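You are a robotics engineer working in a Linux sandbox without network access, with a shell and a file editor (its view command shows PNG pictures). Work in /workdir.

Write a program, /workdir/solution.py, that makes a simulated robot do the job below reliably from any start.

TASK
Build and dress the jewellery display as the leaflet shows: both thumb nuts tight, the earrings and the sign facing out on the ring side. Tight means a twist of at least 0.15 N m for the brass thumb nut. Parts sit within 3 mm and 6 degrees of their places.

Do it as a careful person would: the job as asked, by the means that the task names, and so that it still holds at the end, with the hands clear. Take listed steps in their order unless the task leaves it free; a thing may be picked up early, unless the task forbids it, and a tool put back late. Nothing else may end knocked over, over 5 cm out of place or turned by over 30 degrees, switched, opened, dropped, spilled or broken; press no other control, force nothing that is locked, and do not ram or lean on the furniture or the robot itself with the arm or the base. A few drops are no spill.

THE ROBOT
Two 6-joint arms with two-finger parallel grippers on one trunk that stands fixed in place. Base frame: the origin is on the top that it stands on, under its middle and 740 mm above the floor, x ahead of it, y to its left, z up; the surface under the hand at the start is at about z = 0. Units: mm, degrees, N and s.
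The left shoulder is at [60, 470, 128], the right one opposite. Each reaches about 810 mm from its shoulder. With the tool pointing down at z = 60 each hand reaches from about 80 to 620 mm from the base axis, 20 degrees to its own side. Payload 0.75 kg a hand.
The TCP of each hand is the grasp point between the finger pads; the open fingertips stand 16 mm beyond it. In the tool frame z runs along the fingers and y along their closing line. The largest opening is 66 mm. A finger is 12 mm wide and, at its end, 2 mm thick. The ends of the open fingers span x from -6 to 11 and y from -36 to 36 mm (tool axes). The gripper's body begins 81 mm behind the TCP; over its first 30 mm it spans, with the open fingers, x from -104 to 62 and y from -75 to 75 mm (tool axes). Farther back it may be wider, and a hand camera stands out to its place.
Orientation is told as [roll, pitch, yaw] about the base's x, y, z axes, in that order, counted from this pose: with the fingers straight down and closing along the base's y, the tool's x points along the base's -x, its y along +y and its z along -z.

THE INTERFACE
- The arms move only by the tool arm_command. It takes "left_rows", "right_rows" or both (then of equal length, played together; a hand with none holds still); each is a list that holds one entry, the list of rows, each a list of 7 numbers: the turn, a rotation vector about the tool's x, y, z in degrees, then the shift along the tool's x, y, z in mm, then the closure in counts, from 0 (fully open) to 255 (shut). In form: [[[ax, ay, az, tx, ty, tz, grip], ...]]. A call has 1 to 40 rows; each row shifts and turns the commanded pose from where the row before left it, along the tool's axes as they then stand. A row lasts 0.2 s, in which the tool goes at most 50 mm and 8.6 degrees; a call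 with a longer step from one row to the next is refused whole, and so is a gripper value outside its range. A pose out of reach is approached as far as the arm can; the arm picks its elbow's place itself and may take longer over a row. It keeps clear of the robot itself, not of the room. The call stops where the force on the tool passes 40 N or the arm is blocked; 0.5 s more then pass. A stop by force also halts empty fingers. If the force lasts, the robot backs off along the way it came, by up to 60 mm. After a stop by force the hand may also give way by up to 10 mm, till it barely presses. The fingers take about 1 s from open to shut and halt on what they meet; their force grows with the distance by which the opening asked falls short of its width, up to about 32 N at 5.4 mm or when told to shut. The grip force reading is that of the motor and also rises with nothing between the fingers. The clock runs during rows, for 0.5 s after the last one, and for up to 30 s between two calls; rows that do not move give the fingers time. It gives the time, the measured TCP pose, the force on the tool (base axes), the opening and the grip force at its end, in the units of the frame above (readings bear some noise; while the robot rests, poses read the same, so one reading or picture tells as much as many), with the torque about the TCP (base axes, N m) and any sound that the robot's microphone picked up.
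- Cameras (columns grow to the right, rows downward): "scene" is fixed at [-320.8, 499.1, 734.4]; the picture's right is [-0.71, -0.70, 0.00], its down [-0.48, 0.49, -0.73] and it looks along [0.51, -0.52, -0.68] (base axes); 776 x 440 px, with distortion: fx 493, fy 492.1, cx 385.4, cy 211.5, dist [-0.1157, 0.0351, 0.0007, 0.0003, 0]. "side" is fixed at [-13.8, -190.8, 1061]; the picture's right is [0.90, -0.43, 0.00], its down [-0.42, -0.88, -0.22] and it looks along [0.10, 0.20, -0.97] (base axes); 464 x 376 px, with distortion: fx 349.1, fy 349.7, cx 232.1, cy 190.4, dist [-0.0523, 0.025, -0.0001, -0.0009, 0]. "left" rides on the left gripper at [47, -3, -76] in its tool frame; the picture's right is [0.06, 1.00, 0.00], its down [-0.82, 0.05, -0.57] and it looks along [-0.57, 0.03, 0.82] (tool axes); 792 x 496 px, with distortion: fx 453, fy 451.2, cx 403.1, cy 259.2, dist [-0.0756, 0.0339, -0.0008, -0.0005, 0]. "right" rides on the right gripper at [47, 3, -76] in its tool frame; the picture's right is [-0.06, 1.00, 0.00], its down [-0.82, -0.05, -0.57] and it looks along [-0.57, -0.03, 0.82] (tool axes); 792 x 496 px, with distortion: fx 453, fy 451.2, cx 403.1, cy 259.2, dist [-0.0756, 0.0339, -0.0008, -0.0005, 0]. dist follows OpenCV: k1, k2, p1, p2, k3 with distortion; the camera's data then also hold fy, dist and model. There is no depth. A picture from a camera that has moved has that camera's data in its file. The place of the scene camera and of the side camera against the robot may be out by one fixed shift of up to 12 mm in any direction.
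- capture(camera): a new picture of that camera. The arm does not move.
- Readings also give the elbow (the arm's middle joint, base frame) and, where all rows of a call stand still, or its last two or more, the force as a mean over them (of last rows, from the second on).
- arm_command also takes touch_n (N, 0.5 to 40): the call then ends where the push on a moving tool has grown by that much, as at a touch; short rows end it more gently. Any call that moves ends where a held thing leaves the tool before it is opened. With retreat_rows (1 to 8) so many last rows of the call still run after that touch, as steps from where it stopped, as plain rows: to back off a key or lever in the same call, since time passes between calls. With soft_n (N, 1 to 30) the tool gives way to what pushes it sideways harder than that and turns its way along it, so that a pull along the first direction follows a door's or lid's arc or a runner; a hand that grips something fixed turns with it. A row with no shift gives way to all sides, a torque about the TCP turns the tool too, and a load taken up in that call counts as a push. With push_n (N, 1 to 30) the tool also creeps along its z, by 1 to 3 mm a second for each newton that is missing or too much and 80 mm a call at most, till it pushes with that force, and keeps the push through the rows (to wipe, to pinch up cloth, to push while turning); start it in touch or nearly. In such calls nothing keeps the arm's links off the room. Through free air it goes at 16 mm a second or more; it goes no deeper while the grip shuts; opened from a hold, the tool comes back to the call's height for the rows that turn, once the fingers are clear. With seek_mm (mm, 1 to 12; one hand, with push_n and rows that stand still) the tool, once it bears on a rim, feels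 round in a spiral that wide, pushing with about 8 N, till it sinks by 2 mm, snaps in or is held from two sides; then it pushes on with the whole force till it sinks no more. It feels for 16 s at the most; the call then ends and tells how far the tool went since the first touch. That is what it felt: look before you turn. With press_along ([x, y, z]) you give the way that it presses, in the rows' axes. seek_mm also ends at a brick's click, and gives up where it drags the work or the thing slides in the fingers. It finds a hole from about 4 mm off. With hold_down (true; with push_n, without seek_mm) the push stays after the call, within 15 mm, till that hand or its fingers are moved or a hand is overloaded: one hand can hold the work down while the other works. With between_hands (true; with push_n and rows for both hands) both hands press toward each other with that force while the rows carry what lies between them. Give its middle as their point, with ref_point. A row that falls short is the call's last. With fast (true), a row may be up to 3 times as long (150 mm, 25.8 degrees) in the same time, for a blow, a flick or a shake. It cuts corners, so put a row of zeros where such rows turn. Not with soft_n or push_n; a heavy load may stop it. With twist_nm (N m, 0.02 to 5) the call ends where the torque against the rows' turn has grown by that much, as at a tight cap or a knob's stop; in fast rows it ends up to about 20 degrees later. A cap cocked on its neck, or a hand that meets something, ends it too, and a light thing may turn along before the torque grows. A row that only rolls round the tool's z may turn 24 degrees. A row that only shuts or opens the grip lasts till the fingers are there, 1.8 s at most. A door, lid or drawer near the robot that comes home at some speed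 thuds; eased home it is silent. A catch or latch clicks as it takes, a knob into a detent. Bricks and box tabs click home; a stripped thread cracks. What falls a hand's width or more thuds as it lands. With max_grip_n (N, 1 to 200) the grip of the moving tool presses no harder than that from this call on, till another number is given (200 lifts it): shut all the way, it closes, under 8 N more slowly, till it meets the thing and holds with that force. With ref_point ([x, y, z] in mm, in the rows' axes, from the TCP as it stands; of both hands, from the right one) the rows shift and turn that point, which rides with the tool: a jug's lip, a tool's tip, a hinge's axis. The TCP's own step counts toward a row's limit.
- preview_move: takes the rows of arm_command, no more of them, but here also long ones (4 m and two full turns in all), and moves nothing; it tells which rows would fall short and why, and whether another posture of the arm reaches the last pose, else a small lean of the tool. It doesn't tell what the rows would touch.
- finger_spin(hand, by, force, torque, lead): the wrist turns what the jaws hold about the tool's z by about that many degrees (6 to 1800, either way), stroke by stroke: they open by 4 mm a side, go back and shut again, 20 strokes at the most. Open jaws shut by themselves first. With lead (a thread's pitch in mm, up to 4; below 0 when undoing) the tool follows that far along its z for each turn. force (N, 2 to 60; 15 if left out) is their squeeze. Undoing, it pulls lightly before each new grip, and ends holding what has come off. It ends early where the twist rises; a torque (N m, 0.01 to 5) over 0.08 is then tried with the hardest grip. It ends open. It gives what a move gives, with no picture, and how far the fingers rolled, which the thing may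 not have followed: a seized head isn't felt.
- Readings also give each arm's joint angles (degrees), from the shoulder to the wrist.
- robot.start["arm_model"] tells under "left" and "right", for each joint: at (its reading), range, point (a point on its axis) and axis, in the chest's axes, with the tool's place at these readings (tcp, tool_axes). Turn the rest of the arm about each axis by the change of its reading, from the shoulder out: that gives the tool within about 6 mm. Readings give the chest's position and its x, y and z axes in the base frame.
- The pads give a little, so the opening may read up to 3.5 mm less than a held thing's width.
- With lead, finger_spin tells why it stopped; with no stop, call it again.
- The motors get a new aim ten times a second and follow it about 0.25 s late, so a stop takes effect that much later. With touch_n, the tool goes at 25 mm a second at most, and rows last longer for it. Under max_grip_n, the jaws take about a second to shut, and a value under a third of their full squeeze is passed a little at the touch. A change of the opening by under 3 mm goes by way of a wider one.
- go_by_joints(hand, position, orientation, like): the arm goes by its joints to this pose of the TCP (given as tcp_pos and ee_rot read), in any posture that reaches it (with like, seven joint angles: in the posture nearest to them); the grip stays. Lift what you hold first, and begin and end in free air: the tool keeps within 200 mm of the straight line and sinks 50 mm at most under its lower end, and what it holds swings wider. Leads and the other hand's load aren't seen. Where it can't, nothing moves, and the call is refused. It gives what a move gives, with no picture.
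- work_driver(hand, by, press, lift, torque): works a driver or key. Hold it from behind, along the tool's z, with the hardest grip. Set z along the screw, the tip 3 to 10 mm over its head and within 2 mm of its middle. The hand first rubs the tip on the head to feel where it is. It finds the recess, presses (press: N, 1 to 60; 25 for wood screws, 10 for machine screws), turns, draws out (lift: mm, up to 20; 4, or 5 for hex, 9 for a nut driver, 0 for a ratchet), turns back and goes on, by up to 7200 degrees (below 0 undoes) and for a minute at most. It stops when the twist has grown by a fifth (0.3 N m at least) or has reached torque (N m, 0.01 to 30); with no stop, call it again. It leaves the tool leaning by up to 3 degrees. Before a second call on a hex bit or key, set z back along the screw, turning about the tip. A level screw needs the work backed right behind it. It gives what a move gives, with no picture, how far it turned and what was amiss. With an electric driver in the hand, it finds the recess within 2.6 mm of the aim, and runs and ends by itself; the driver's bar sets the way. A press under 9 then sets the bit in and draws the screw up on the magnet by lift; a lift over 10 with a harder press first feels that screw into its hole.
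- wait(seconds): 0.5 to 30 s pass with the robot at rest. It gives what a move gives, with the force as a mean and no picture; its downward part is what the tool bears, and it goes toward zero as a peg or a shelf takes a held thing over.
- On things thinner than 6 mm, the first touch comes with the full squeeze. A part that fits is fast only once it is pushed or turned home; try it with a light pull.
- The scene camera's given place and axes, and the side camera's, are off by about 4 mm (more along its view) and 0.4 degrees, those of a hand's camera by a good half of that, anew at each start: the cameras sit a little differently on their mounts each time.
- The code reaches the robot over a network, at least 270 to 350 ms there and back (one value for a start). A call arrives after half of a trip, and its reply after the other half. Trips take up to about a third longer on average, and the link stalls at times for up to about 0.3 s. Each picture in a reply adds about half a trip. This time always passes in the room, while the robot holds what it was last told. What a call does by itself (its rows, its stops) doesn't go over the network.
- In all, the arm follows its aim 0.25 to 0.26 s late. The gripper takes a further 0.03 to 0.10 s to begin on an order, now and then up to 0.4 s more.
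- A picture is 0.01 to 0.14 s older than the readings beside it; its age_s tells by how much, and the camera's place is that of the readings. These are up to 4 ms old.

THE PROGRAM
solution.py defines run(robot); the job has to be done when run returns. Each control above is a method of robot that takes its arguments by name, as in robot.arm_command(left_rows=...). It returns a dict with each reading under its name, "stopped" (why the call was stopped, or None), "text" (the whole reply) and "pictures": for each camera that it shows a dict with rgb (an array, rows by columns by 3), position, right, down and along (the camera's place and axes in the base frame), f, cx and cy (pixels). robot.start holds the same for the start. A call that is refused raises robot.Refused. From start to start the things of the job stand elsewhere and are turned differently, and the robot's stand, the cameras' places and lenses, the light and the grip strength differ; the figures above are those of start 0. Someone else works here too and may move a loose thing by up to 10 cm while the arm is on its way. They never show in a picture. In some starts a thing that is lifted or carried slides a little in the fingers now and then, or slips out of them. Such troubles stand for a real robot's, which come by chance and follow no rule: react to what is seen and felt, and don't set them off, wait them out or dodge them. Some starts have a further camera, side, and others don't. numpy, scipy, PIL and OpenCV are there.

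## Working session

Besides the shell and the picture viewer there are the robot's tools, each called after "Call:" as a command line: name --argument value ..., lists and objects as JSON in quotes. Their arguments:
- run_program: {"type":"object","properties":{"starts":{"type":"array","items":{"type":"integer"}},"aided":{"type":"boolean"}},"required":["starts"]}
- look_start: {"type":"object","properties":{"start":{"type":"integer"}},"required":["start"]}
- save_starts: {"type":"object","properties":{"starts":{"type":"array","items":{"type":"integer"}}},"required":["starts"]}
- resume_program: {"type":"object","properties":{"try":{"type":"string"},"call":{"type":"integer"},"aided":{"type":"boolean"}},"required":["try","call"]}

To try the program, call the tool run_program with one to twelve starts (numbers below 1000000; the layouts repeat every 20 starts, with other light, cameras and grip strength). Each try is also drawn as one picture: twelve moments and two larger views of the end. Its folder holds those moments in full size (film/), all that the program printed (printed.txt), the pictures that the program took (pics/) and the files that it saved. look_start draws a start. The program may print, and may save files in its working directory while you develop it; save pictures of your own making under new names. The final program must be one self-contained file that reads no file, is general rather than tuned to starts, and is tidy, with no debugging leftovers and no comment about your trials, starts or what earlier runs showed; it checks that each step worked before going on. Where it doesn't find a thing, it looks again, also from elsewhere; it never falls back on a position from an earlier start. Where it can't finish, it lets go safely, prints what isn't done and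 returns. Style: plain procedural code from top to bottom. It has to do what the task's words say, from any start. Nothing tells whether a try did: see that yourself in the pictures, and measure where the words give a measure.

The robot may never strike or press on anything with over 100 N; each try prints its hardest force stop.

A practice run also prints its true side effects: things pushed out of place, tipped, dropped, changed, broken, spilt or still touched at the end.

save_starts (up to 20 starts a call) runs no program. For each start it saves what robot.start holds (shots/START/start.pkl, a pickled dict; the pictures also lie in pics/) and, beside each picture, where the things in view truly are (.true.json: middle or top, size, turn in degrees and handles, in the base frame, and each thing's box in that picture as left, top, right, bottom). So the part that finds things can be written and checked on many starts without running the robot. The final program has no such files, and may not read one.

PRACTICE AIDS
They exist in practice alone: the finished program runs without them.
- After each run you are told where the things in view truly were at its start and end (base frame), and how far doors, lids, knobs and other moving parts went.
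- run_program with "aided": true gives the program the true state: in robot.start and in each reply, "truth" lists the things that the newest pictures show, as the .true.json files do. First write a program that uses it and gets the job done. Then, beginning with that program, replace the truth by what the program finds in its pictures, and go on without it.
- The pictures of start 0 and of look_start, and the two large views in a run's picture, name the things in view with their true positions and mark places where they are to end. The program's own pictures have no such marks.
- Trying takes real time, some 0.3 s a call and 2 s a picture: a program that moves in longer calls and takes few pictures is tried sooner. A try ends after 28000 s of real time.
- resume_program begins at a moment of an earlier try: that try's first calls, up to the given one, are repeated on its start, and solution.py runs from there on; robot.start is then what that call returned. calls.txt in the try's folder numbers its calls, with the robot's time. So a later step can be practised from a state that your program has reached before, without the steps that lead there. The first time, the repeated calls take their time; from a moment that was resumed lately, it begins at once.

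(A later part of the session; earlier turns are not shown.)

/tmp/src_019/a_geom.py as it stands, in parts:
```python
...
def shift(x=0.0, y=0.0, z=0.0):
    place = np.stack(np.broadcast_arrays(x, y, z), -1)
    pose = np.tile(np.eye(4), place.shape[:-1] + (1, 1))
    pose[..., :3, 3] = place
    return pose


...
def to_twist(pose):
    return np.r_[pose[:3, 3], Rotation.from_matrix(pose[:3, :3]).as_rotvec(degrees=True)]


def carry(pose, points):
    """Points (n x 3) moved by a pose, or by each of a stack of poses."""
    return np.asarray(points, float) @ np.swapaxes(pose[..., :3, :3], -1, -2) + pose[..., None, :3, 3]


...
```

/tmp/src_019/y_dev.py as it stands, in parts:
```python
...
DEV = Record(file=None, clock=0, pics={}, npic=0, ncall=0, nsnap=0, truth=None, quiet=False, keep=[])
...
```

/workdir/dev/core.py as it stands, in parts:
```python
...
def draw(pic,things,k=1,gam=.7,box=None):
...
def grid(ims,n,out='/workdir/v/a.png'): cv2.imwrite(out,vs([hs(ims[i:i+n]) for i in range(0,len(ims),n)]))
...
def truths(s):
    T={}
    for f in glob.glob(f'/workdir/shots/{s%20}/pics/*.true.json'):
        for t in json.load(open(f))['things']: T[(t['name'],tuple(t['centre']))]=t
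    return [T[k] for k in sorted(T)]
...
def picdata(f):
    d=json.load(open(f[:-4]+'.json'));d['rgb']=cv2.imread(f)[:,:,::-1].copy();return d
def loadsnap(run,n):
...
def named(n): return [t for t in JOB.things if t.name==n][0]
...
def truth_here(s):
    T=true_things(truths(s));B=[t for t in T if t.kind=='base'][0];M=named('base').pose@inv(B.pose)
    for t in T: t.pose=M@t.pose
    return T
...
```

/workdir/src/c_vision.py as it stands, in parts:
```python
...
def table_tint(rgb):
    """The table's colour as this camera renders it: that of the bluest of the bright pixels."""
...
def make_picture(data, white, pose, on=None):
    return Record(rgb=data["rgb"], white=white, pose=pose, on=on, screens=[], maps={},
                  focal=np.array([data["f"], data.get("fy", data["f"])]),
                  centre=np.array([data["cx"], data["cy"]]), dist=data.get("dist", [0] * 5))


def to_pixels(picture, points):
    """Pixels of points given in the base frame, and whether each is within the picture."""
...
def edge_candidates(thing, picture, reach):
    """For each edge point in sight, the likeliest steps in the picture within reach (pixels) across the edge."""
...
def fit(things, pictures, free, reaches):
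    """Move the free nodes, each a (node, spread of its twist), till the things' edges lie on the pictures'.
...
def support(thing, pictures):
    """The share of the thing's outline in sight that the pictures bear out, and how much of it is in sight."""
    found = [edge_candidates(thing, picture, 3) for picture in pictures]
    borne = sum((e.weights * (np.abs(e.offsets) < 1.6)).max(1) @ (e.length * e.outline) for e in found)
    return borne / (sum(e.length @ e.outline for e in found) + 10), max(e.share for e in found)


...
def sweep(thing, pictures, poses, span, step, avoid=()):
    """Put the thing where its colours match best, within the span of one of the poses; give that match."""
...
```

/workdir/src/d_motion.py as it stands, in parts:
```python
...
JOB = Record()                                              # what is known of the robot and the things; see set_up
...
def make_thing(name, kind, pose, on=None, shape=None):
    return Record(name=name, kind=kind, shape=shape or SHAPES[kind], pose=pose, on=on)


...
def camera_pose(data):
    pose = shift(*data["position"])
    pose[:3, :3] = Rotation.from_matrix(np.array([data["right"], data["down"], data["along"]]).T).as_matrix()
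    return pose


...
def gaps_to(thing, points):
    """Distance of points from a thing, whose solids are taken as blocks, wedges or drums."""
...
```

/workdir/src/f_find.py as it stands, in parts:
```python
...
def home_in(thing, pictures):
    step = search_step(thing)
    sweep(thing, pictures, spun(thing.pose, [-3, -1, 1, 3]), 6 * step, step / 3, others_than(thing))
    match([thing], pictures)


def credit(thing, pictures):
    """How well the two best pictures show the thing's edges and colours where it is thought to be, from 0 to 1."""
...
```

```bash
cd /workdir && cat src/a_geom.py src/b_model.py src/c_vision.py
```

```text
"""Builds and dresses the jewellery display with two arms.

The arms are calibrated on the display base, every part is found by fitting its
shape to the pictures, and each part is then carried to its place, set in and
checked there. Lengths are in mm, angles in degrees, poses are 4 x 4 matrices.
"""
from itertools import permutations, product
from types import SimpleNamespace as Record

import cv2
import numpy as np
from numpy.linalg import inv, norm
from scipy.optimize import least_squares
from scipy.sparse.csgraph import dijkstra
from scipy.spatial import ConvexHull
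from scipy.spatial.distance import cdist
from scipy.spatial.transform import Rotation

X, Y, Z = 0, 1, 2


# ---------------------------------------------------------------------------
# Poses
# ---------------------------------------------------------------------------

def shift(x=0.0, y=0.0, z=0.0):
    place = np.stack(np.broadcast_arrays(x, y, z), -1)
    pose = np.tile(np.eye(4), place.shape[:-1] + (1, 1))
    pose[..., :3, 3] = place
    return pose


def turn(axis, degrees):
    angle = np.radians(degrees)
    pose = np.tile(np.eye(4), np.shape(angle) + (1, 1))
    i, j = (axis + 1) % 3, (axis + 2) % 3
    pose[..., i, i] = pose[..., j, j] = np.cos(angle)
    pose[..., j, i], pose[..., i, j] = np.sin(angle), -np.sin(angle)
    return pose


def from_twist(twist):
    """Pose from a shift followed by a rotation vector."""
    pose = shift(*twist[:3])
    pose[:3, :3] = Rotation.from_rotvec(twist[3:], degrees=True).as_matrix()
    return pose


def to_twist(pose):
    return np.r_[pose[:3, 3], Rotation.from_matrix(pose[:3, :3]).as_rotvec(degrees=True)]


def carry(pose, points):
    """Points (n x 3) moved by a pose, or by each of a stack of poses."""
    return np.asarray(points, float) @ np.swapaxes(pose[..., :3, :3], -1, -2) + pose[..., None, :3, 3]


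def heading(pose):
    return np.degrees(np.arctan2(pose[1, 0], pose[0, 0]))


def lean(pose):
    return np.degrees(np.arccos(np.clip(pose[2, 2], -1, 1)))


def spun(pose, angle):
    """The pose turned about the upright through its origin."""
    return shift(*pose[:3, 3]) @ turn(Z, angle) @ shift(*-pose[:3, 3]) @ pose


def wrapped(angle, period=360):
    return (angle + period / 2) % period - period / 2


def world(node):
    """Pose in the base frame of a thing, hand or picture; each may ride on another."""
    return node.pose if node.on is None else world(node.on) @ node.pose


def rides_on(node, carrier):
    return node is not None and (node is carrier or rides_on(node.on, carrier))


def attach(node, carrier):
    """Let a node ride on another from now on, without moving it."""
    node.pose = world(node) if carrier is None else inv(world(carrier)) @ world(node)
    node.on = carrier


# ---------------------------------------------------------------------------
# Shapes: each is a set of convex solids, with its origin under its middle
# ---------------------------------------------------------------------------

# Colours as they differ from the table's: the ranges of hue, of saturation and of log brightness.
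COLOURS = {
    "table": (-180, 180, 0.0, 0.05, -1.0, 1.0),
    "walnut": (-45, -15, 0.08, 1.2, -4.0, -0.6),
    "beech": (-58, -51, 0.34, 0.58, -1.6, 0.4),
    "white": (-56, -44, 0.14, 0.28, -0.8, 1.0),
    "brass": (-80, -65, 0.38, 1.5, -1.8, 0.5),
    "kraft": (-48, -43, 0.48, 0.9, -1.6, -0.4),
    "black": (-180, 180, 0.0, 0.3, -5.0, -1.25),
    "jade": (-160, -112, 0.25, 2.0, -2.5, 0.2),
    "amber": (-85, -52, 0.25, 3.0, -2.0, 0.6),
    "amethyst": (15, 85, 0.2, 2.0, -3.0, 0.0),
    "turquoise": (168, 200, 0.3, 2.0, -2.0, 0.2),
    "carnelian": (-28, 0, 0.55, 2.5, -3.0, -0.3),
    "lapis": (92, 125, 0.35, 2.0, -3.0, -0.2),
}


def block(xs, ys, zs):
    return np.array(list(product(xs, ys, zs)), float)


def circle(radius, z, x=0.0, y=0.0):
    angles = np.arange(32) * np.pi / 16
    radius = radius * 1.002
    return np.c_[x + radius * np.cos(angles), y + radius * np.sin(angles), np.full(32, z)]


def lathe(*profile):
    return np.vstack([circle(radius, z) for radius, z in profile])


def oblong(length, width, z, x=0.0, y=0.0):
    return np.array([[x + i * length / 2, y + j * width / 2, z] for i, j in ((1, -1), (1, 1), (-1, 1), (-1, -1))])


def make_shape(solids, mouths=(), step=2.0):
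    """Points along the edges of the solids (colour, corners) and round their holes, at the foot of the chamfer."""
    edges, hulls, boxes = [], [], []
    for colour, corners in solids:
        hull = ConvexHull(corners)
        hulls.append(np.unique(hull.equations.round(4), axis=0))
        boxes.append((corners.min(0), corners.max(0)))
        for face, neighbours in enumerate(hull.neighbors):
            for k, other in enumerate(neighbours):
                one, two = hull.equations[face, :3], hull.equations[other, :3]
                if face < other and one @ two < 0.9999:
                    a, b = corners[np.delete(hull.simplices[face], k)]
                    edges.append((a, b, (one, two), one + two, 0.25 * (one + two), one @ two < 0.5, colour))
    up = np.array([0.0, 0.0, 1.0])
    for loop in mouths:
        for a, b in zip(loop, np.roll(loop, -1, 0)):
            inward = np.cross(up, b - a) / norm(b - a)
            edges.append((a, b, (up + inward, up + inward), inward, 1.6 * up, True, solids[0][0]))
    rows = []
    for a, b, faces, outward, proud, sharp, colour in edges:
        count = max(1, round(norm(b - a) / step))
        rows += [(a + (b - a) * (k + 0.5) / count, (b - a) / count, faces, outward, proud,
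                  sharp, list(COLOURS).index(colour)) for k in range(count)]
    points, along, faces, outward, proud, sharp, colour = map(np.array, zip(*rows))
    low, high = points.min(0), points.max(0)
    return Record(points=points, along=along, faces=faces, outward=outward, probes=points + proud, sharp=sharp,
                  colour=colour, hulls=hulls, boxes=np.array(boxes), middle=(low + high) / 2,
                  radius=norm(high - low) / 2, corners=np.vstack([corners for _, corners in solids]))


def finger_shape(side):
    """One finger, with y counted from its tip's inner face."""
    wedge = np.array([[8.4, 0, 16], [-1.3, 0, 16], [8.4, 2.35, 16], [-1.3, 2.35, 16],
                      [16.7, 4.15, -25], [-16.2, 4.15, -25], [16.7, 19.6, -25], [-16.2, 19.6, -25]])
    knuckle = np.array([[x, y, z] for y in (5, 27) for x, z in
                        ((14, -22), (23, -33), (28, -44), (28, -75), (-31, -75), (-31, -38), (-25, -22))], float)
    return [make_shape([("black", corners * [1, side, 1])]) for corners in (wedge, knuckle)]


BASE_TOP = 26.0
HOLES = [(-100, -34), (-45, -34), (10, -34)]
SIGN_SLOT = (82, -34)
SOCKETS = [(-112, 36), (112, 36)]
CARD_SLOTS = [-56, 0, 56]
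POST_BODY, NUT_START = 95.0, 117.0             # heights on a post: its shoulder, and a nut as it starts
RINGS = ["jade", "amber", "amethyst"]           # from left to right, as the leaflet shows them
CARDS = ["turquoise", "carnelian", "lapis"]
RACK_SLOTS = [(37, 35), (37, -35), (-48, 35), (-48, -35)]       # the first is the sign's
EAR_DROP = lathe((1.8, -9.6), (5.1, -7), (7, -2.5), (7, 2.5), (5.1, 7), (1.8, 9.6))[::4] * [1, 0.3, 1]

SHAPES = {
    "base": make_shape([("walnut", block((-135, 135), (-62, 62), (3, BASE_TOP)))],
                       [circle(13.3, 24.7, *at) for at in HOLES] + [oblong(70.8, 3.6, 24.8, *SIGN_SLOT)]
                       + [oblong(20.6, 20.6, 24.7, *at) for at in SOCKETS], step=4),
    "shelf": make_shape([("walnut", block((-130, 130), (-18, 18), (0, 16)))],
                        [circle(3.7, 14.7, x) for x, _ in SOCKETS] + [oblong(47, 2.4, 14.7, x) for x in CARD_SLOTS],
                        step=3),
    "cone": make_shape([("beech", lathe((13, 0), (13, 12))),
                        ("white", lathe((7.9, 12), (7.9, 36), (4.5, 52), (2, 54.6)))]),
    "post": make_shape([("beech", block((-10, 10), (-10, 10), (0, POST_BODY))),
                        ("brass", lathe((3, POST_BODY), (3, 117.8), (1.9, 119)))], step=2.5),
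    "nut": make_shape([("brass", lathe((11.05, 0), (12.5, 3.7), (12.5, 13.8), (10.3, 16.8))),
                       ("brass", lathe((10.3, 16.8), (10.5, 16.9)))]),
    "sign": make_shape([("black", block((-35, 35), (-1.5, 1.5), (0, 46)))]),
    "rack": make_shape([("beech", block((-82, 82), (-52, 52), (0, 18)))], step=4),
    "leaflet": make_shape([("white", np.array([[x, y, z] for y in (-210, 210)
                                               for x, z in ((0, 0), (155, 240), (185, 0))], float))], step=6),
    "pole": make_shape([("black", lathe((56, 0), (56, 110))), ("black", lathe((30, 110), (30, 700)))], step=100),
    "arm foot": make_shape([("black", lathe((105, 0), (105, 14))), ("black", lathe((75, 14), (75, 150)))], step=100),
    "gripper": make_shape([("black", block((-30, 22), (-75, 75), (-100, -76))),
                           ("black", block((-113, 0), (-22, 22), (-137, -93))),
                           ("black", block((-35, 35), (-40, 40), (-220, -100)))], step=20),
    **{stone: make_shape([(stone, lathe((11.4, 0), (12.3, 2.5), (12.3, 6.5), (11.4, 9)))], [circle(9.4, 8.8)])
       for stone in RINGS},
    **{stone: make_shape([("kraft", block((-23, 23), (-0.8, 0.8), (0, 66)))]
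                         + [(stone, EAR_DROP + [x, -2.8, 26.2]) for x in (-11, 11)]) for stone in CARDS},
}


# ---------------------------------------------------------------------------
# Pictures, and fitting shapes to them
# ---------------------------------------------------------------------------

def tint(rgb):
    logs = np.log(rgb + 4.0)
    return np.stack([logs[..., 0] - logs[..., 1], logs[..., 2] - logs[..., 1], logs[..., 1]], -1)


def table_tint(rgb):
    """The table's colour as this camera renders it: that of the bluest of the bright pixels."""
    tints = tint(cv2.resize(rgb, None, fx=0.125, fy=0.125, interpolation=cv2.INTER_AREA)).reshape(-1, 3)
    tints = tints[tints[:, 2] > np.percentile(tints[:, 2], 95) - 0.5]
    blueness = tints[:, 1] - tints[:, 0]
    tints = tints[blueness > np.percentile(blueness, 97) - 0.08]
    return np.r_[np.median(tints[:, :2], 0), np.percentile(tints[:, 2], 80)]


def likeness(tints, colour):
    """How well tints, counted from the table's, match a colour (its number in COLOURS), from 0 to 1."""
    ranges = np.moveaxis(np.array(list(COLOURS.values()), np.float32)[colour], -1, 0)
    middle, half = (ranges[1::2] + ranges[::2]) / 2, (ranges[1::2] - ranges[::2]) / 2
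    hue, saturation = np.degrees(np.arctan2(tints[..., 1], tints[..., 0])), np.hypot(tints[..., 0], tints[..., 1])
    beyond = ((np.abs(wrapped(hue - middle[0])) - half[0]) * saturation / 2.0,
              (np.abs(saturation - middle[1]) - half[1]) / 0.05, (np.abs(tints[..., 2] - middle[2]) - half[2]) / 0.2)
    return np.exp(-sum(excess.clip(min=0) ** 2 for excess in beyond))


def make_picture(data, white, pose, on=None):
    return Record(rgb=data["rgb"], white=white, pose=pose, on=on, screens=[], maps={},
                  focal=np.array([data["f"], data.get("fy", data["f"])]),
                  centre=np.array([data["cx"], data["cy"]]), dist=data.get("dist", [0] * 5))


def to_pixels(picture, points):
    """Pixels of points given in the base frame, and whether each is within the picture."""
    x, y, z = np.moveaxis(carry(inv(world(picture)), points), -1, 0)
    x, y = x / np.maximum(z, 1), y / np.maximum(z, 1)
    k1, k2, p1, p2, _ = picture.dist
    r = np.minimum(x * x + y * y, 2)
    gain = 1 + k1 * r + k2 * r * r
    pixels = np.stack([x * gain + 2 * p1 * x * y + p2 * (r + 2 * x * x),
                       y * gain + 2 * p2 * x * y + p1 * (r + 2 * y * y)], -1) * picture.focal + picture.centre
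    size = np.array(picture.rgb.shape[1::-1])
    return pixels, (z > 10) & (np.abs(pixels - size / 2) < size / 2 - 4).all(-1)


def sample(image, pixels):
    pixels = pixels.astype(np.float32)
    return cv2.remap(image, pixels[..., 0], pixels[..., 1], cv2.INTER_LINEAR, borderMode=cv2.BORDER_REPLICATE)


def hidden_by(thing, eye, points, margin):
    """Which points the thing, grown by the margin, hides from the eye."""
    into = inv(world(thing))
    eye, points = carry(into, [eye])[0], carry(into, points)
    sight = (points - eye) / norm(points - eye, axis=1, keepdims=True)
    near = norm(np.cross(sight, thing.shape.middle - eye), axis=1) < thing.shape.radius + 3
    hidden = np.zeros(len(points), bool)
    for planes in thing.shape.hulls if near.any() else ():
        at_eye = planes[:, :3] @ eye + planes[:, 3] - margin
        at_point = points[near] @ planes[:, :3].T + planes[:, 3] - margin
        crossing = at_eye / (at_eye - at_point + 1e-9)
        enter = np.where(at_eye > 0, np.where(at_point > 0, 2, crossing), 0).max(1)
        leave = np.where((at_eye <= 0) & (at_point > 0), crossing, 1).min(1)
        hidden[near] |= enter < leave
    return hidden


def edges_in_view(thing, picture, depth=np.inf, screened=True):
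    """The thing's outline, its sharp edges at least that many pixels inside it, and which points can be seen."""
    shape, pose, eye = thing.shape, world(thing), world(picture)[:3, 3]
    facing = np.einsum("nfk,nk->nf", shape.faces, carry(inv(pose), [eye]) - shape.points) > 0
    outline = facing[:, 0] != facing[:, 1]
    index = np.flatnonzero(outline | (facing[:, 0] & shape.sharp & (depth < np.inf)))
    index = index[~hidden_by(thing, eye, carry(pose, shape.probes[index]), -0.05)]
    points, outline = carry(pose, shape.points[index]), outline[index]
    pixels, seen = to_pixels(picture, points)
    along = to_pixels(picture, points + 0.1 * shape.along[index] @ pose[:3, :3].T)[0] - pixels
    outward = to_pixels(picture, points + 0.1 * shape.outward[index] @ pose[:3, :3].T)[0] - pixels
    normals = along[:, ::-1] * [1, -1] / (norm(along, axis=1, keepdims=True) + 1e-9)
    normals *= np.where((normals * outward).sum(1) < 0, -1, 1)[:, None]
    if outline.any():
        nearest = np.flatnonzero(outline)[cdist(pixels, pixels[outline]).argmin(1)]
        seen &= outline | (np.abs(((pixels - pixels[nearest]) * normals[nearest]).sum(1)) > depth)
    for other in picture.screens if screened else ():
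        if other.name != thing.name and seen.any():
            seen[seen] = ~hidden_by(other, eye, points[seen], 0.8)
    return Record(points=points, pixels=pixels, normals=normals, seen=seen, outline=outline,
                  length=(10 * norm(along, axis=1)).clip(max=20), colour=shape.colour[index])


def edge_candidates(thing, picture, reach):
    """For each edge point in sight, the likeliest steps in the picture within reach (pixels) across the edge."""
    view = edges_in_view(thing, picture, max(4, reach / 3))
    edges = Record(**{key: value[view.seen] for key, value in vars(view).items()})
    count = len(edges.points)
    edges.share = edges.length @ edges.outline / (view.length @ view.outline + 1e-6)
    edges.offsets = edges.weights = np.zeros((count, 4))
    if count == 0:
        return edges
    steps = np.arange(-reach - 3, reach + 4)
    across = edges.pixels[:, None] + steps[:, None] * edges.normals[:, None]
    aside = (edges.normals[:, ::-1] * [1, -1])[:, None]
    image = picture.rgb.astype(np.float32)
    profile = np.mean([sample(image, across + k * aside) for k in (-1.5, -0.5, 0.5, 1.5)], 0)
    slope = norm(profile[:, 3:-1] - profile[:, 1:-3], axis=2)
    before, peak, after = slope[:, :-2], slope[:, 1:-1], slope[:, 2:]
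    contrast = (peak / (0.07 * profile[:, 3:-3].mean(2) + 3)) ** 2
    tints = tint(profile) - picture.white
    own, table = likeness(tints, edges.colour[:, None]), likeness(tints, list(COLOURS).index("table"))
    change = np.maximum(own[:, :-6] * (1 - 0.6 * own[:, 6:]), 0.7 * (table[:, 6:] - table[:, :-6]))
    plausible = np.where(edges.outline[:, None], change, 1 - np.maximum(table[:, 6:], table[:, :-6]))
    weights = ((peak >= before) & (peak > after)) * contrast / (1 + contrast) * (0.15 + 0.85 * plausible)
    offsets = steps[3:-3] + 0.5 * (before - after) / np.minimum(before - 2 * peak + after, -1e-3)
    best = np.argsort(-weights, 1)[:, :4]
    edges.weights = np.take_along_axis(weights, best, 1)
    edges.offsets = np.where(edges.weights > 0, np.take_along_axis(offsets, best, 1), 0)
    return edges


def edge_rates(edges, thing, picture, free):
    """How many pixels each edge point moves across its edge for each twist component of each free node."""
    nudged = to_pixels(picture, edges.points[:, None] + 0.01 * np.eye(3))[0]
    gradient = ((nudged - edges.pixels[:, None]) * edges.normals[:, None]).sum(2) * 100
    columns = []
    for node, _ in free:
        pose = world(node)
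        local = gradient @ pose[:3, :3]
        sign = int(rides_on(thing, node)) - int(rides_on(picture, node))
        columns.append(sign * np.c_[local, np.radians(np.cross(carry(inv(pose), edges.points), local))])
    return np.hstack(columns)


def fit(things, pictures, free, reaches):
    """Move the free nodes, each a (node, spread of its twist), till the things' edges lie on the pictures'.

    Several guesses within the spread are refined side by side, and the one that explains most edges wins.
    """
    spread = np.concatenate([sd for _, sd in free]).astype(float)
    origins = [node.pose for node, _ in free]
    state, information = np.zeros(len(spread)), np.eye(len(spread))
    random = np.random.default_rng(0)
    for reach in reaches:
        found = [(edge_candidates(thing, picture, reach), thing, picture) for thing in things for picture in pictures]
        rates = np.vstack([edge_rates(*entry, free) for entry in found]) * spread
        if len(rates) < 6:
            break
        offsets = np.vstack([edges.offsets for edges, _, _ in found]) + (rates @ state)[:, None]
        weights = np.vstack([edges.weights for edges, _, _ in found])
        worth = np.concatenate([edges.length.clip(max=8) / 8 * np.where(edges.outline, 1, 0.5 if reach > 3 else 0.03)
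                                for edges, _, _ in found])
        scatter = random.normal(size=(40 if reach > 3 else 1, len(spread)))
        scatter *= np.minimum(1.5, 0.5 * reach / (np.sqrt((rates ** 2).mean(0)) + 1e-9))
        scatter[0] = 0
        guesses = state + scatter
        for blur in np.geomspace(max(1.2, reach / 4), 1.2 if reach > 7 else 0.7, 9):
            misses = offsets - (guesses @ rates.T)[..., None]
            belief = weights * np.exp(-0.5 * (misses / blur) ** 2)
            total = belief.sum(2) + 0.1
            pull = belief * (worth / total)[..., None] / blur ** 2
            normal = np.swapaxes(rates * pull.sum(2)[..., None], 1, 2) @ rates + np.eye(len(spread))
            guesses = np.linalg.solve(normal, ((pull * offsets).sum(2) @ rates)[..., None])[..., 0]
        best = np.argmax(np.log(total) @ worth - 0.5 * (guesses ** 2).sum(1))
        state, information = guesses[best], normal[best]
        for (node, _), origin, twist in zip(free, origins, (state * spread).reshape(-1, 6)):
            node.pose = origin @ from_twist(twist)
    return inv(information) * np.outer(spread, spread)


def support(thing, pictures):
    """The share of the thing's outline in sight that the pictures bear out, and how much of it is in sight."""
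    found = [edge_candidates(thing, picture, 3) for picture in pictures]
    borne = sum((e.weights * (np.abs(e.offsets) < 1.6)).max(1) @ (e.length * e.outline) for e in found)
    return borne / (sum(e.length @ e.outline for e in found) + 10), max(e.share for e in found)


def blind_map(picture):
    """1 where the picture shows the room, 0 where a gripper is in the way."""
    if "clear" not in picture.maps:
        size = picture.rgb.shape[1::-1]
        grid = np.stack(np.meshgrid(np.arange(4.0, size[0], 8), np.arange(4.0, size[1], 8)), -1)
        rays = cv2.undistortPoints(((grid - picture.centre) / picture.focal).reshape(-1, 1, 2), np.eye(3),
                                   np.array(picture.dist, float))[:, 0]
        points = carry(world(picture), 450 * np.c_[rays, np.ones(len(rays))])
        hidden = np.any([hidden_by(screen, world(picture)[:3, 3], points, 0.8)
                         for screen in picture.screens if screen.kind == "gripper"], 0)
        picture.maps["clear"] = cv2.resize(np.uint8(~hidden).reshape(grid.shape[:2]), size)
    return picture.maps["clear"]


def colour_map(picture, colour):
    if colour not in picture.maps:
        tints = tint(cv2.GaussianBlur(picture.rgb.astype(np.float32), (0, 0), 0.8)) - picture.white.astype(np.float32)
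        picture.maps[colour] = (255 * cv2.GaussianBlur(likeness(tints, colour), (0, 0), 0.8)).astype(np.uint8)
    return picture.maps[colour]


def contrast_scores(thing, pictures, shifts, band):
    """For each shift of the thing, how much more of its colour lies just inside its outline than just outside."""
    gained, sighted = np.zeros(len(shifts)), np.zeros(len(shifts))
    corners = carry(world(thing), thing.shape.points[::len(thing.shape.points) // 12]) + shifts[::11, None]
    for picture in pictures:
        if not to_pixels(picture, corners)[1].any():
            continue
        view = edges_in_view(thing, picture, screened=False)
        lengths = np.cumsum(view.length)
        if not view.outline.any():
            continue
        chosen = np.searchsorted(lengths, (np.arange(40) + 0.5) / 40 * lengths[-1])
        pixels, seen = to_pixels(picture, view.points[chosen] + shifts[:, None])
        seen = seen * sample(blind_map(picture), pixels)
        step = view.normals[chosen] * band * picture.focal[0] / norm(view.points.mean(0) - world(picture)[:3, 3])
        for colour in set(view.colour[chosen]):
            own, image = view.colour[chosen] == colour, colour_map(picture, colour)
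            inside, outside = (sample(image, pixels[:, own] + k * step[own]) / 255 for k in (-1, 1.3))
            gained += ((inside - outside) * seen[:, own]).sum(1) / 40
        sighted += seen.mean(1)
    return gained / (sighted + 0.2)


def sweep(thing, pictures, poses, span, step, avoid=()):
    """Put the thing where its colours match best, within the span of one of the poses; give that match."""
    line = np.arange(-(span // step), span // step + 1) * step
    shifts = np.array(list(product(line, line, [0])), float)
    results = []
    for thing.pose in poses:
        scores = contrast_scores(thing, pictures, shifts, max(1.6, 0.6 * step))
        middles = (carry(thing.pose, [thing.shape.middle]) + shifts) * [1, 1, 0.2]
        for other in avoid:
            if norm(world(other)[:2, 3] - thing.pose[:2, 3]) < 2 * (span + other.shape.radius):
                scores[gaps_to(other, middles) < 6] = -1
        results.append((scores.max(), shift(*shifts[scores.argmax()]) @ thing.pose))
    score, thing.pose = max(results, key=lambda result: result[0])
    return score
```

```bash
cd /workdir && cat > dev/t20.py <<'E'
from core import *
DEV.quiet=True
P=loadsnap('021_start45',1)[0]
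T=truth_here(45)
for t in T:
    if t.kind=='nut': print(t.pose[:3,3])
print('leaflet',to_twist(named('leaflet').pose))
for t in truths(45):
    if 'leaf' in t['name']: print(t)
nut=[t for t in T if t.kind=='nut' and t.pose[0,3]>500][0]
mid=carry(nut.pose,[nut.shape.middle])*[1,1,.2]
print([(o.name,round(float(gaps_to(o,mid)[0]),1)) for o in JOB.things])
ims=[]
for p in P:
    px,seen=to_pixels(p,nut.pose[None,:3,3])
    if seen[0]:
        x,y=px[0].astype(int);ims.append(draw(p,[],1,box=(max(x-120,0),max(y-100,0),x+120,y+100)))
g=make_thing('x','nut',nut.pose);home_in(g,P);print(g.pose[:3,3],credit(g,P))
grid(ims,4)
E
rm -f v/a.png; cd dev && python t20.py
```

```text
[149.69  25.06   0.04]
[ 552.37 -244.98    0.81]
leaflet [554. -64.   0.   0.   0.   0.]
[('pole', 548.1), ('left foot', 762.9), ('right foot', 436.1), ('leaflet', 2.4), ('base', 185.7), ('rack 0', 175.5), ('sign', 204.2), ('turquoise', 274.7), ('carnelian', 191.9), ('lapis', 261.6), ('shelf 1', 316.2), ('post 2', 146.1), ('post 3', 492.2), ('cone 4', 570.6), ('cone 5', 595.0), ('cone 6', 519.3), ('nut 7', 472.2), ('jade 9', 496.7), ('amber 10', 617.1), ('amethyst 11', 556.3)]
[ 550.55 -245.68    0.76] 0.4179764514954682
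```

```bash
cd /workdir && cat > dev/t21.py <<'E'
from core import *
DEV.quiet=True
P=loadsnap('021_start45',1)[0]
L=named('leaflet')
d=picdata('/workdir/runs/021_start45/pics/000_scene.png')
p=make_picture(d,table_tint(d['rgb']),camera_pose(d));p.screens=[]
ims=[draw(p,[L],1)]
sc=sorted(P,key=lambda p:-len(edge_candidates(L,p,3).points))[:5]
ims+=[draw(q,[L],1) for q in sc]
ims=[cv2.resize(i,None,fx=.75,fy=.75,interpolation=cv2.INTER_AREA) for i in ims]
grid(ims,2)
E
rm -f v/a.png; cd dev && python t21.py; grep -h -i -o '"name": "[^"]*"' /workdir/shots/5/pics/*.true.json | sort | uniq -c
```

```text
      4 "name": "amber ring"
      4 "name": "amethyst ring"
      8 "name": "brass thumb nut"
      4 "name": "carnelian earring card"
      4 "name": "display base"
      4 "name": "jade ring"
      4 "name": "lapis earring card"
     12 "name": "ring cone"
      4 "name": "slotted shelf"
      4 "name": "small sign"
      8 "name": "square post"
      4 "name": "turquoise earring card"
```

View /workdir/v/a.png

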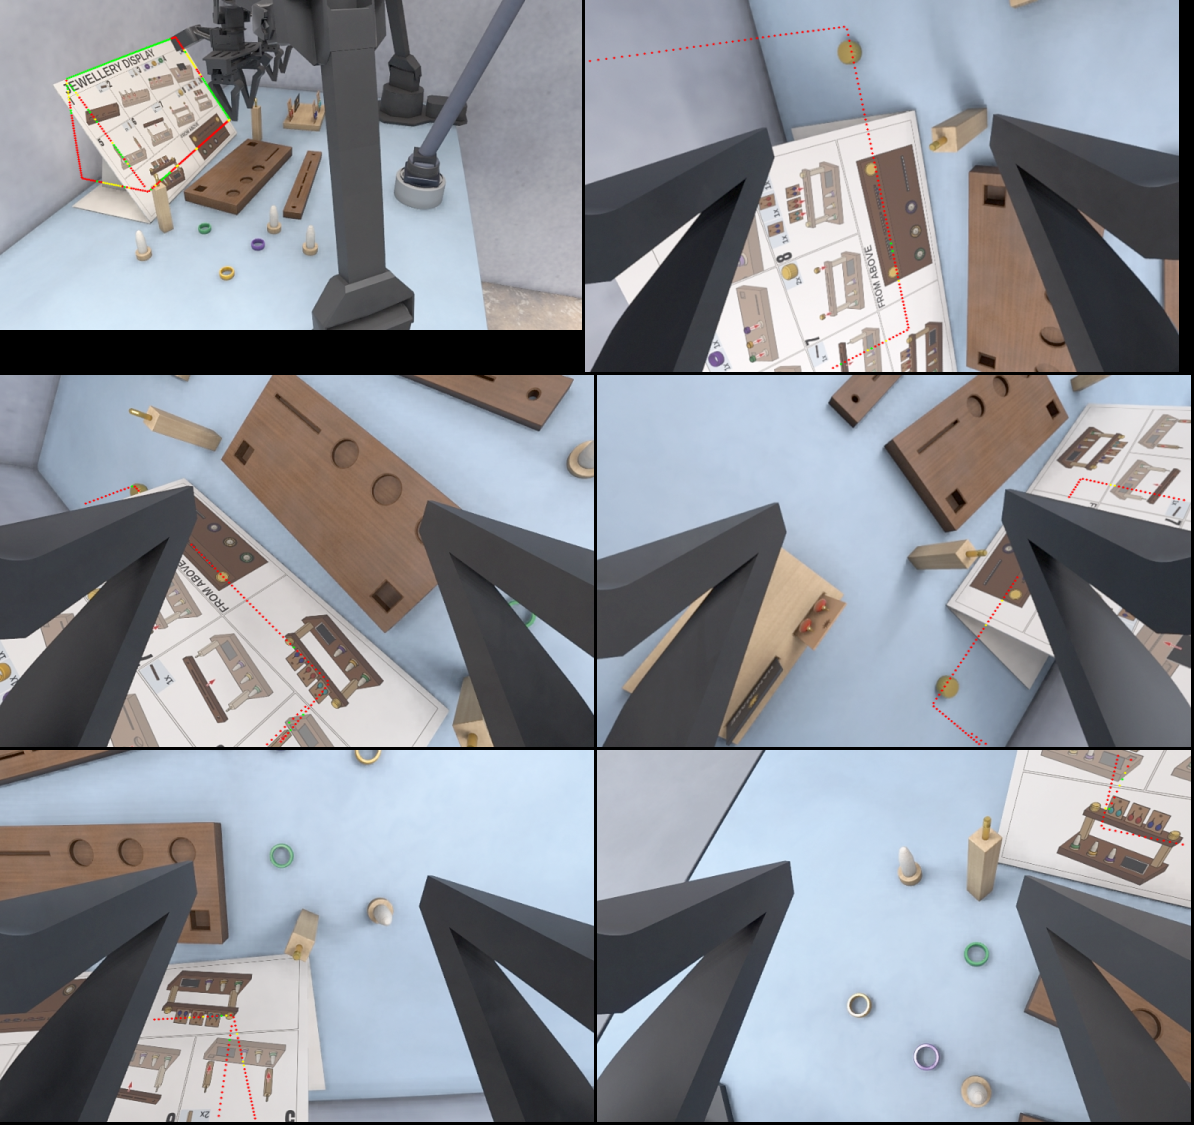

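```bash
cd /workdir && nproc && cat > dev/t22.py <<'E'
from core import *
DEV.quiet=True
for run in sys.argv[1:]:
    try: P=loadsnap(run,1)[0]
    except Exception as e: print(run,e);continue
    L=named('leaflet');a=L.pose[:2,3].copy();t0=time.time()
    sc=sweep(L,P,[shift(530,0)],180,8);b=L.pose[:2,3].copy();t1=time.time()
    fit([L],P,[(L,[10,10,.1,.1,.1,2])],(24,10,3))
    print(run,a,b,'%.2f'%sc,to_twist(L.pose)[[0,1,5]],'%.2f'%support(L,P)[0],'base',named('base').pose[:2,3],'%.1fs'%(t1-t0),flush=True)
E
cd dev && python t22.py $(ls ../runs | grep -E "^(019|021)")
```

```text
2
019_start20 [450. -32.] [434. -24.] 0.61 [437.47 -23.39  -0.14] 0.66 base [300.2    5.97] 0.7s
019_start21 [570.   8.] [546.   8.] 0.55 [549.61   7.93  -0.  ] 0.73 base [406.25  19.27] 0.6s
019_start22 [450.  48.] [450.  56.] 0.54 [446.12  53.27   1.17] 0.73 base [286.76   5.99] 0.6s
019_start23 [546. -16.] [538.  -8.] 0.55 [539.09  -1.56  -3.02] 0.77 base [345.26 -38.31] 0.5s
019_start24 [530. -40.] [554. -40.] 0.45 [549.19 -37.05  -1.4 ] 0.76 base [391.86 -61.77] 0.6s
019_start26 [546.  40.] [538.  64.] 0.53 [535.18  58.67   1.83] 0.82 base [413.33   8.7 ] 0.6s
019_start27 [498. -24.] [482. -16.] 0.31 [484.93 -16.88   0.76] 0.58 base [389.33  22.7 ] 0.6s
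019_start28 [506.  -8.] [498.  16.] 0.63 [493.52  13.53   0.42] 0.66 base [354.44  -9.26] 0.6s
019_start29 [546. -56.] [546. -40.] 0.70 [546.16 -42.42  -0.29] 0.84 base [415.71 -34.55] 0.6s
019_start30 [546.   0.] [546. -16.] 0.46 [545.03 -16.77   2.94] 0.78 base [440.72 -49.44] 0.6s
019_start34 [458.  -8.] [442.   8.] 0.62 [444.7   10.67  -0.37] 0.73 base [295.97  54.66] 0.6s
019_start35 [546. -56.] [546. -40.] 0.64 [546.7  -39.6    0.24] 0.76 base [407.07 -24.41] 0.6s
021_start31 [538.  -8.] [538.  -8.] 0.65 [537.41 -12.47   1.88] 0.86 base [412.25  -6.33] 0.6s
021_start32 [562. -56.] [546. -40.] 0.63 [547.84 -40.56  -0.27] 0.73 base [389.36 -24.31] 0.6s
021_start33 [530. -40.] [538. -40.] 0.68 [540.84 -43.88   0.01] 0.76 base [390.66 -62.86] 0.6s
021_start36 [522. -16.] [498.   0.] 0.69 [494.56   1.25   0.29] 0.74 base [343.37 -10.16] 0.6s
021_start37 [546. -32.] [538. -16.] 0.64 [536.68 -20.75   1.21] 0.82 base [436.42 -31.86] 0.6s
021_start38 [554. -48.] [554. -24.] 0.68 [553.41 -27.23   0.08] 0.84 base [427.11   6.31] 0.6s
021_start39 [490.   0.] [498.   8.] 0.70 [496.46   8.99   0.35] 0.70 base [352.73  19.54] 0.6s
021_start45 [554. -64.] [482.  40.] 0.61 [483.26  37.31   0.66] 0.80 base [379.63  32.33] 0.6s
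021_start50 [530. -24.] [554. -16.] 0.54 [546.91 -19.38   2.75] 0.86 base [441.52 -51.29] 0.6s
021_start52 [538. -64.] [546. -40.] 0.72 [543.9  -41.85  -0.41] 0.74 base [385.69 -25.22] 0.6s
021_start53 [554. -48.] [546. -48.] 0.67 [543.13 -46.26  -0.36] 0.80 base [393.16 -65.32] 0.6s
021_start56 [530. -16.] [498.   0.] 0.66 [492.36   2.51   0.27] 0.78 base [342.58  -8.51] 0.6s
```

```bash
cd /workdir && sed -n 1,140p src/d_motion.py; cat src/y_dev.py
```

```text
# ---------------------------------------------------------------------------
# The arms: kinematics, clearance and moves
# ---------------------------------------------------------------------------

ELBOW = (59.5, 0.0, 300.0)
FOREARM, TOOL, WRIST_REACH = 300.0, 199.75, 595.0
JOINT_LIMITS = np.array([[-150, 150], [-90, 66], [24, 168], [-150, 150], [15, 121], [-166, 166]])
JOINT_SAG = np.array([0, 2.3, 1.8, 2.4, 1.6, 0])            # under the arm's weight, for each metre of lever
JOINT_SWING = np.array([0.9, -2.4, -1.8, 1.05, 0.9, 1.2])   # from where each joint comes to an exact place
JOINT_PLAY = np.array([0.26, -0.68, -0.33, 0.13, 0.03, 0.26])       # how far short of its aim friction then stops it
JOINT_RATES = np.array([25, 25, 30, 40, 40, 40])            # about how far each joint gets in a second
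DOWN = turn(Y, 180)
PINCH = shift(3.3, 0, 13)                                   # the spot between the pads that holds a part
ROW_GRAIN = np.repeat([10, 100], 3)                         # the robot rounds a row to so many steps a unit
FULL_OPENING = 66.0
SIDE_ROOM = 578.0                                           # the arms stay this near the middle line

JOB = Record()                                              # what is known of the robot and the things; see set_up


class Trouble(Exception):
    """A step didn't work out."""


def make_thing(name, kind, pose, on=None, shape=None):
    return Record(name=name, kind=kind, shape=shape or SHAPES[kind], pose=pose, on=on)


def lose(thing):
    JOB.things.remove(thing)
    JOB.missing.append(thing)


def make_seat(on, pose, depth):
    """A place for a part, on a thing or on the table, into which it sinks by that depth."""
    return Record(on=on, pose=pose, depth=depth)


def make_hand(name, side, start):
    hand = Record(name=name, side=side, shoulder=np.array([60, 470 * side, 128.0]), on=None, pose=None,
                  offsets=np.zeros(6), stand=np.zeros(3), lag=np.zeros(6), skews=[],
                  closure=0, held=None, taken=None, aim=None, target=None)
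    data = start["pictures"][name]
    hand.read_mount = hand.mount = camera_pose({
        "position": [47.2, -3 * side, -75.9], "right": [0.06 * side, 0.9982, 0],
        "down": [-0.817, 0.049 * side, -0.5746], "along": [-0.5736, 0.0345 * side, 0.8184]})
    hand.white, hand.lens = table_tint(data["rgb"]), data
    hand.pinch = Record(name=name + " pinch", pose=PINCH, on=hand)
    hand.jaws = [Record(name=name + " jaw", side=k, pose=None, on=hand) for k in (-1, 1)]
    hand.body = [make_thing(name + " finger", "gripper", np.eye(4), jaw, shape)
                 for jaw in hand.jaws for shape in finger_shape(jaw.side)]
    hand.body.append(make_thing(name + " gripper", "gripper", np.eye(4), hand))
    return hand


def other_hand(hand):
    return JOB.hands[hand is JOB.hands[0]]


def read_pose(name, reply):
    roll, pitch, yaw = reply[name + "_ee_rot"]
    return shift(*reply[name + "_tcp_pos"]) @ turn(Z, yaw) @ turn(Y, pitch) @ turn(X, roll) @ DOWN


def camera_pose(data):
    pose = shift(*data["position"])
    pose[:3, :3] = Rotation.from_matrix(np.array([data["right"], data["down"], data["along"]]).T).as_matrix()
    return pose


def arm_frames(hand, joints):
    """Poses of the elbow, the wrist and the tool, for one posture or a stack of them."""
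    q = np.moveaxis(np.asarray(joints), -1, 0)
    elbow = shift(*hand.shoulder) @ turn(Z, q[0]) @ turn(Y, q[1]) @ shift(*ELBOW)
    wrist = elbow @ turn(Y, q[2]) @ shift(z=FOREARM)
    return elbow, wrist, wrist @ turn(Z, q[3]) @ turn(Y, q[4]) @ turn(Z, q[5]) @ shift(z=TOOL)


def tool_pose(hand, joints):
    return arm_frames(hand, joints)[2]


def arm_joints(hand, pose, least_bend=12.0):
    """The posture for a tool pose, or a stack of them; beyond its reach the arm points at the pose."""
    wrist = pose[..., :3, 3] - TOOL * pose[..., :3, 2] - hand.shoulder
    upper, crank = norm(ELBOW), np.arctan2(ELBOW[0], ELBOW[2])
    cosine = ((wrist ** 2).sum(-1) - upper ** 2 - FOREARM ** 2) / (2 * upper * FOREARM)
    bend = np.arccos(np.clip(cosine, -1, np.cos(np.radians(least_bend))))
    waist = np.arctan2(wrist[..., 1], wrist[..., 0])
    shoulder = (np.arctan2(norm(wrist[..., :2], axis=-1), wrist[..., 2]) - crank
                - np.arctan2(FOREARM * np.sin(bend), upper + FOREARM * np.cos(bend)))
    m = turn(Y, -np.degrees(shoulder + bend + crank)) @ turn(Z, -np.degrees(waist)) @ pose
    return np.degrees(np.stack([waist, shoulder, bend + crank, np.arctan2(m[..., 1, 2], m[..., 0, 2]),
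                                np.arccos(np.clip(m[..., 2, 2], -1, 1)), np.arctan2(m[..., 2, 1], -m[..., 2, 0])], -1))


def within_reach(hand, pose):
    """The tool pose, or a stack of them, leant about the pinch by as much as the arm needs to reach it."""
    length = TOOL + PINCH[2, 3]
    x, y, z = np.moveaxis(carry(inv(pose @ PINCH), [hand.shoulder])[..., 0, :], -1, 0)
    distance, bearing = norm([x, y, z], axis=0), np.degrees(np.arctan2(y, x))
    widest = np.arccos(np.clip((distance ** 2 + length ** 2 - WRIST_REACH ** 2) / (2 * distance * length), -1, 1))
    excess = np.degrees(np.arccos(-z / distance) - widest).clip(min=0)
    return pose @ PINCH @ turn(Z, bearing) @ turn(Y, -excess) @ turn(Z, -bearing) @ inv(PINCH)


def joint_margin(joints):
    return np.minimum(joints - JOINT_LIMITS[:, 0], JOINT_LIMITS[:, 1] - joints).min(-1)


def true_joints(hand, reading):
    """The arm's true posture, from the tool pose that its motors tell."""
    return arm_joints(hand, shift(*hand.stand) @ reading, 0) + hand.offsets


def reading_at(hand, joints):
    return shift(*-hand.stand) @ tool_pose(hand, np.asarray(joints) - hand.offsets)


def note_pose(hand, reading):
    hand.reading, hand.joints = reading, true_joints(hand, reading)
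    hand.pose = tool_pose(hand, hand.joints)


def note_readings(reply):
    for hand in JOB.hands:
        note_pose(hand, read_pose(hand.name, reply))
        hand.width = FULL_OPENING if reply[hand.name + "_width"] > 65 else reply[hand.name + "_width"]
        hand.force = np.array(reply[hand.name + "_wrist_force"])
        hand.torque = np.array(reply[hand.name + "_wrist_torque"])
        for jaw in hand.jaws:
            jaw.pose = shift(y=jaw.side * hand.width / 2)


def arm_balls(hand, joints, width):
    """Balls (centres for each posture, radii) that enclose the fingers, the gripper and the arm."""
    balls = [(x, k * (width / 2 + y), 16 - back, 0.5) for k in (-1, 1) for back in (0.5, 6, 12, 19, 27, 36)
             for x in (8 + 0.2 * back, 3.5 - 0.08 * back, -1 - 0.36 * back) for y in (0.1 * back, 2 + 0.42 * back)]
    balls += [(x, k * (width / 2 + 15), z, 16) for k in (-1, 1) for x in (-18, 12) for z in (-38, -60)]
    balls += [(x, y, -88, 22) for x in (-16, 8) for y in (-62, -32, 0, 32, 62)]
import pickle, time, traceback, io
np.set_printoptions(suppress=True, linewidth=250, precision=2)
DEV = Record(file=None, clock=0, pics={}, npic=0, ncall=0, nsnap=0, truth=None, quiet=False, keep=[])
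def log(*a):
    s = "%6.1f c%d p%d " % (DEV.clock, DEV.ncall, DEV.npic) + " ".join("%.2f" % v if isinstance(v, (float, np.floating)) else str(np.array(v) if isinstance(v, (list, tuple)) else v) for v in a)
    if DEV.file: DEV.file.write(s + "\n"); DEV.file.flush()
    elif not DEV.quiet: print(s)
class Saver(pickle.Pickler):
    def persistent_id(self, o):
        if isinstance(o, Proxy): return ("robot", 0)
        if isinstance(o, np.ndarray) and o.ndim >= 2 and o.dtype == np.uint8:
            return ("rgb", DEV.pics.get(o[::40, ::40].tobytes(), None)) if o.ndim == 3 else ("map", 0)
        if isinstance(o, Record) and hasattr(o, "hulls"):
            for k, v in SHAPES.items():
                if v is o: return ("shape", k)
def snapshot(tag, *extra):
    if DEV.file:
        DEV.nsnap += 1
        with open("snap%03d.pkl" % DEV.nsnap, "wb") as f: Saver(f).dump((JOB, extra))
        log("SNAP", DEV.nsnap, tag)
class Proxy:
    def __init__(self, robot):
        self.r, self.start, self.Refused = robot, robot.start, robot.Refused
        for c, p in robot.start.get("pictures", {}).items(): DEV.pics[p["rgb"][::40, ::40].tobytes()] = c
        self.known = {}; self.f = open("trace.txt", "w"); self.g = open("replies.pkl", "wb")
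        pickle.dump(("start", {k: v for k, v in robot.start.items() if k != "pictures"}), self.g)
    def __getattr__(self, name):
        def call(**kw):
            r = getattr(self.r, name)(**kw)
            DEV.ncall += 1
            DEV.clock = r.get("clock", DEV.clock)
            DEV.truth = r.get("truth", DEV.truth)
            DEV.reply = r
            pickle.dump((name, dict({k: v for k, v in r.items() if k != "pictures"}, kw=kw)), self.g); self.g.flush()
            for c, p in r.get("pictures", {}).items():
                DEV.pics[p["rgb"][::40, ::40].tobytes()] = DEV.npic; DEV.npic += 1
            h = "left" if "left_rows" in kw else "right" if "right_rows" in kw else kw.get("hand")
            odd = [l for l in r["text"].split("\n") if not l.startswith(("clock", "left_", "right_", "chest", "left joints", "right joints"))]
            self.f.write("%d %.1f %s %s %s %s\n" % (DEV.ncall, DEV.clock, name, {k: len(v[0]) if "_rows" in k and k != "retreat_rows" else v for k, v in kw.items()},
                [r.get(h + k) for k in ("_tcp_pos", "_ee_rot", "_wrist_force", "_wrist_torque", "_width", "_gripper_force")] if h else "", odd if h else "")); self.f.flush()
            for t in r.get("truth") or []:
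                c = np.array(t["centre"]); K = self.known.setdefault(t["name"], [])
                if DEV.ncall > 90 and min([norm(c - k) for k in K] + [99]) > 5 and min(norm(c - r.get(hd.name + "_tcp_pos", hd.pose[:3, 3])) for hd in JOB.hands) > 70: log("MOVED", t["name"], c, t["yaw"], t["tilt"])
                if min([norm(c - k) for k in K] + [99]) > 2: K.append(c)
            if h and odd: log("NOTE", name, h, " | ".join(odd)[:400])
            return r
        return call
def restore(robot, blob):
    import base64, zlib
    class U(pickle.Unpickler):
        def persistent_load(self, k):
            if k[0] == "shape": return SHAPES[k[1]]
            if k[0] == "rgb": return np.zeros((496, 792, 3), np.uint8)
    vars(JOB).update(vars(U(io.BytesIO(zlib.decompress(base64.b64decode(blob)))).load()[0]))
    JOB.robot = robot
    for h in JOB.hands: note_pose(h, h.reading)
def log_truth(part):
    T = [t for t in DEV.truth or [] if isinstance(t, dict)]
    B = [t for t in T if t["name"] == "display base"]
    if B:
        B = shift(*B[0]["centre"][:2]) @ turn(Z, B[0]["yaw"])
        for t in T:
            c = carry(inv(B), [t["centre"]])[0]
            if part.kind in t["name"] and abs(c[0]) < 140 and abs(c[1]) < 65:
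                log("TRUTH", t["name"], c, wrapped(t["yaw"] - heading(B)), {k: v for k, v in t.items() if k == "tilt"})
def wrap(fn):
    def run(robot):
        DEV.file = open("log.txt", "w")
        try: fn(Proxy(robot))
        except Exception: log(traceback.format_exc()); print(traceback.format_exc()[-200:]); snapshot("crash")
        log("END cpu", time.process_time())
    return run
```

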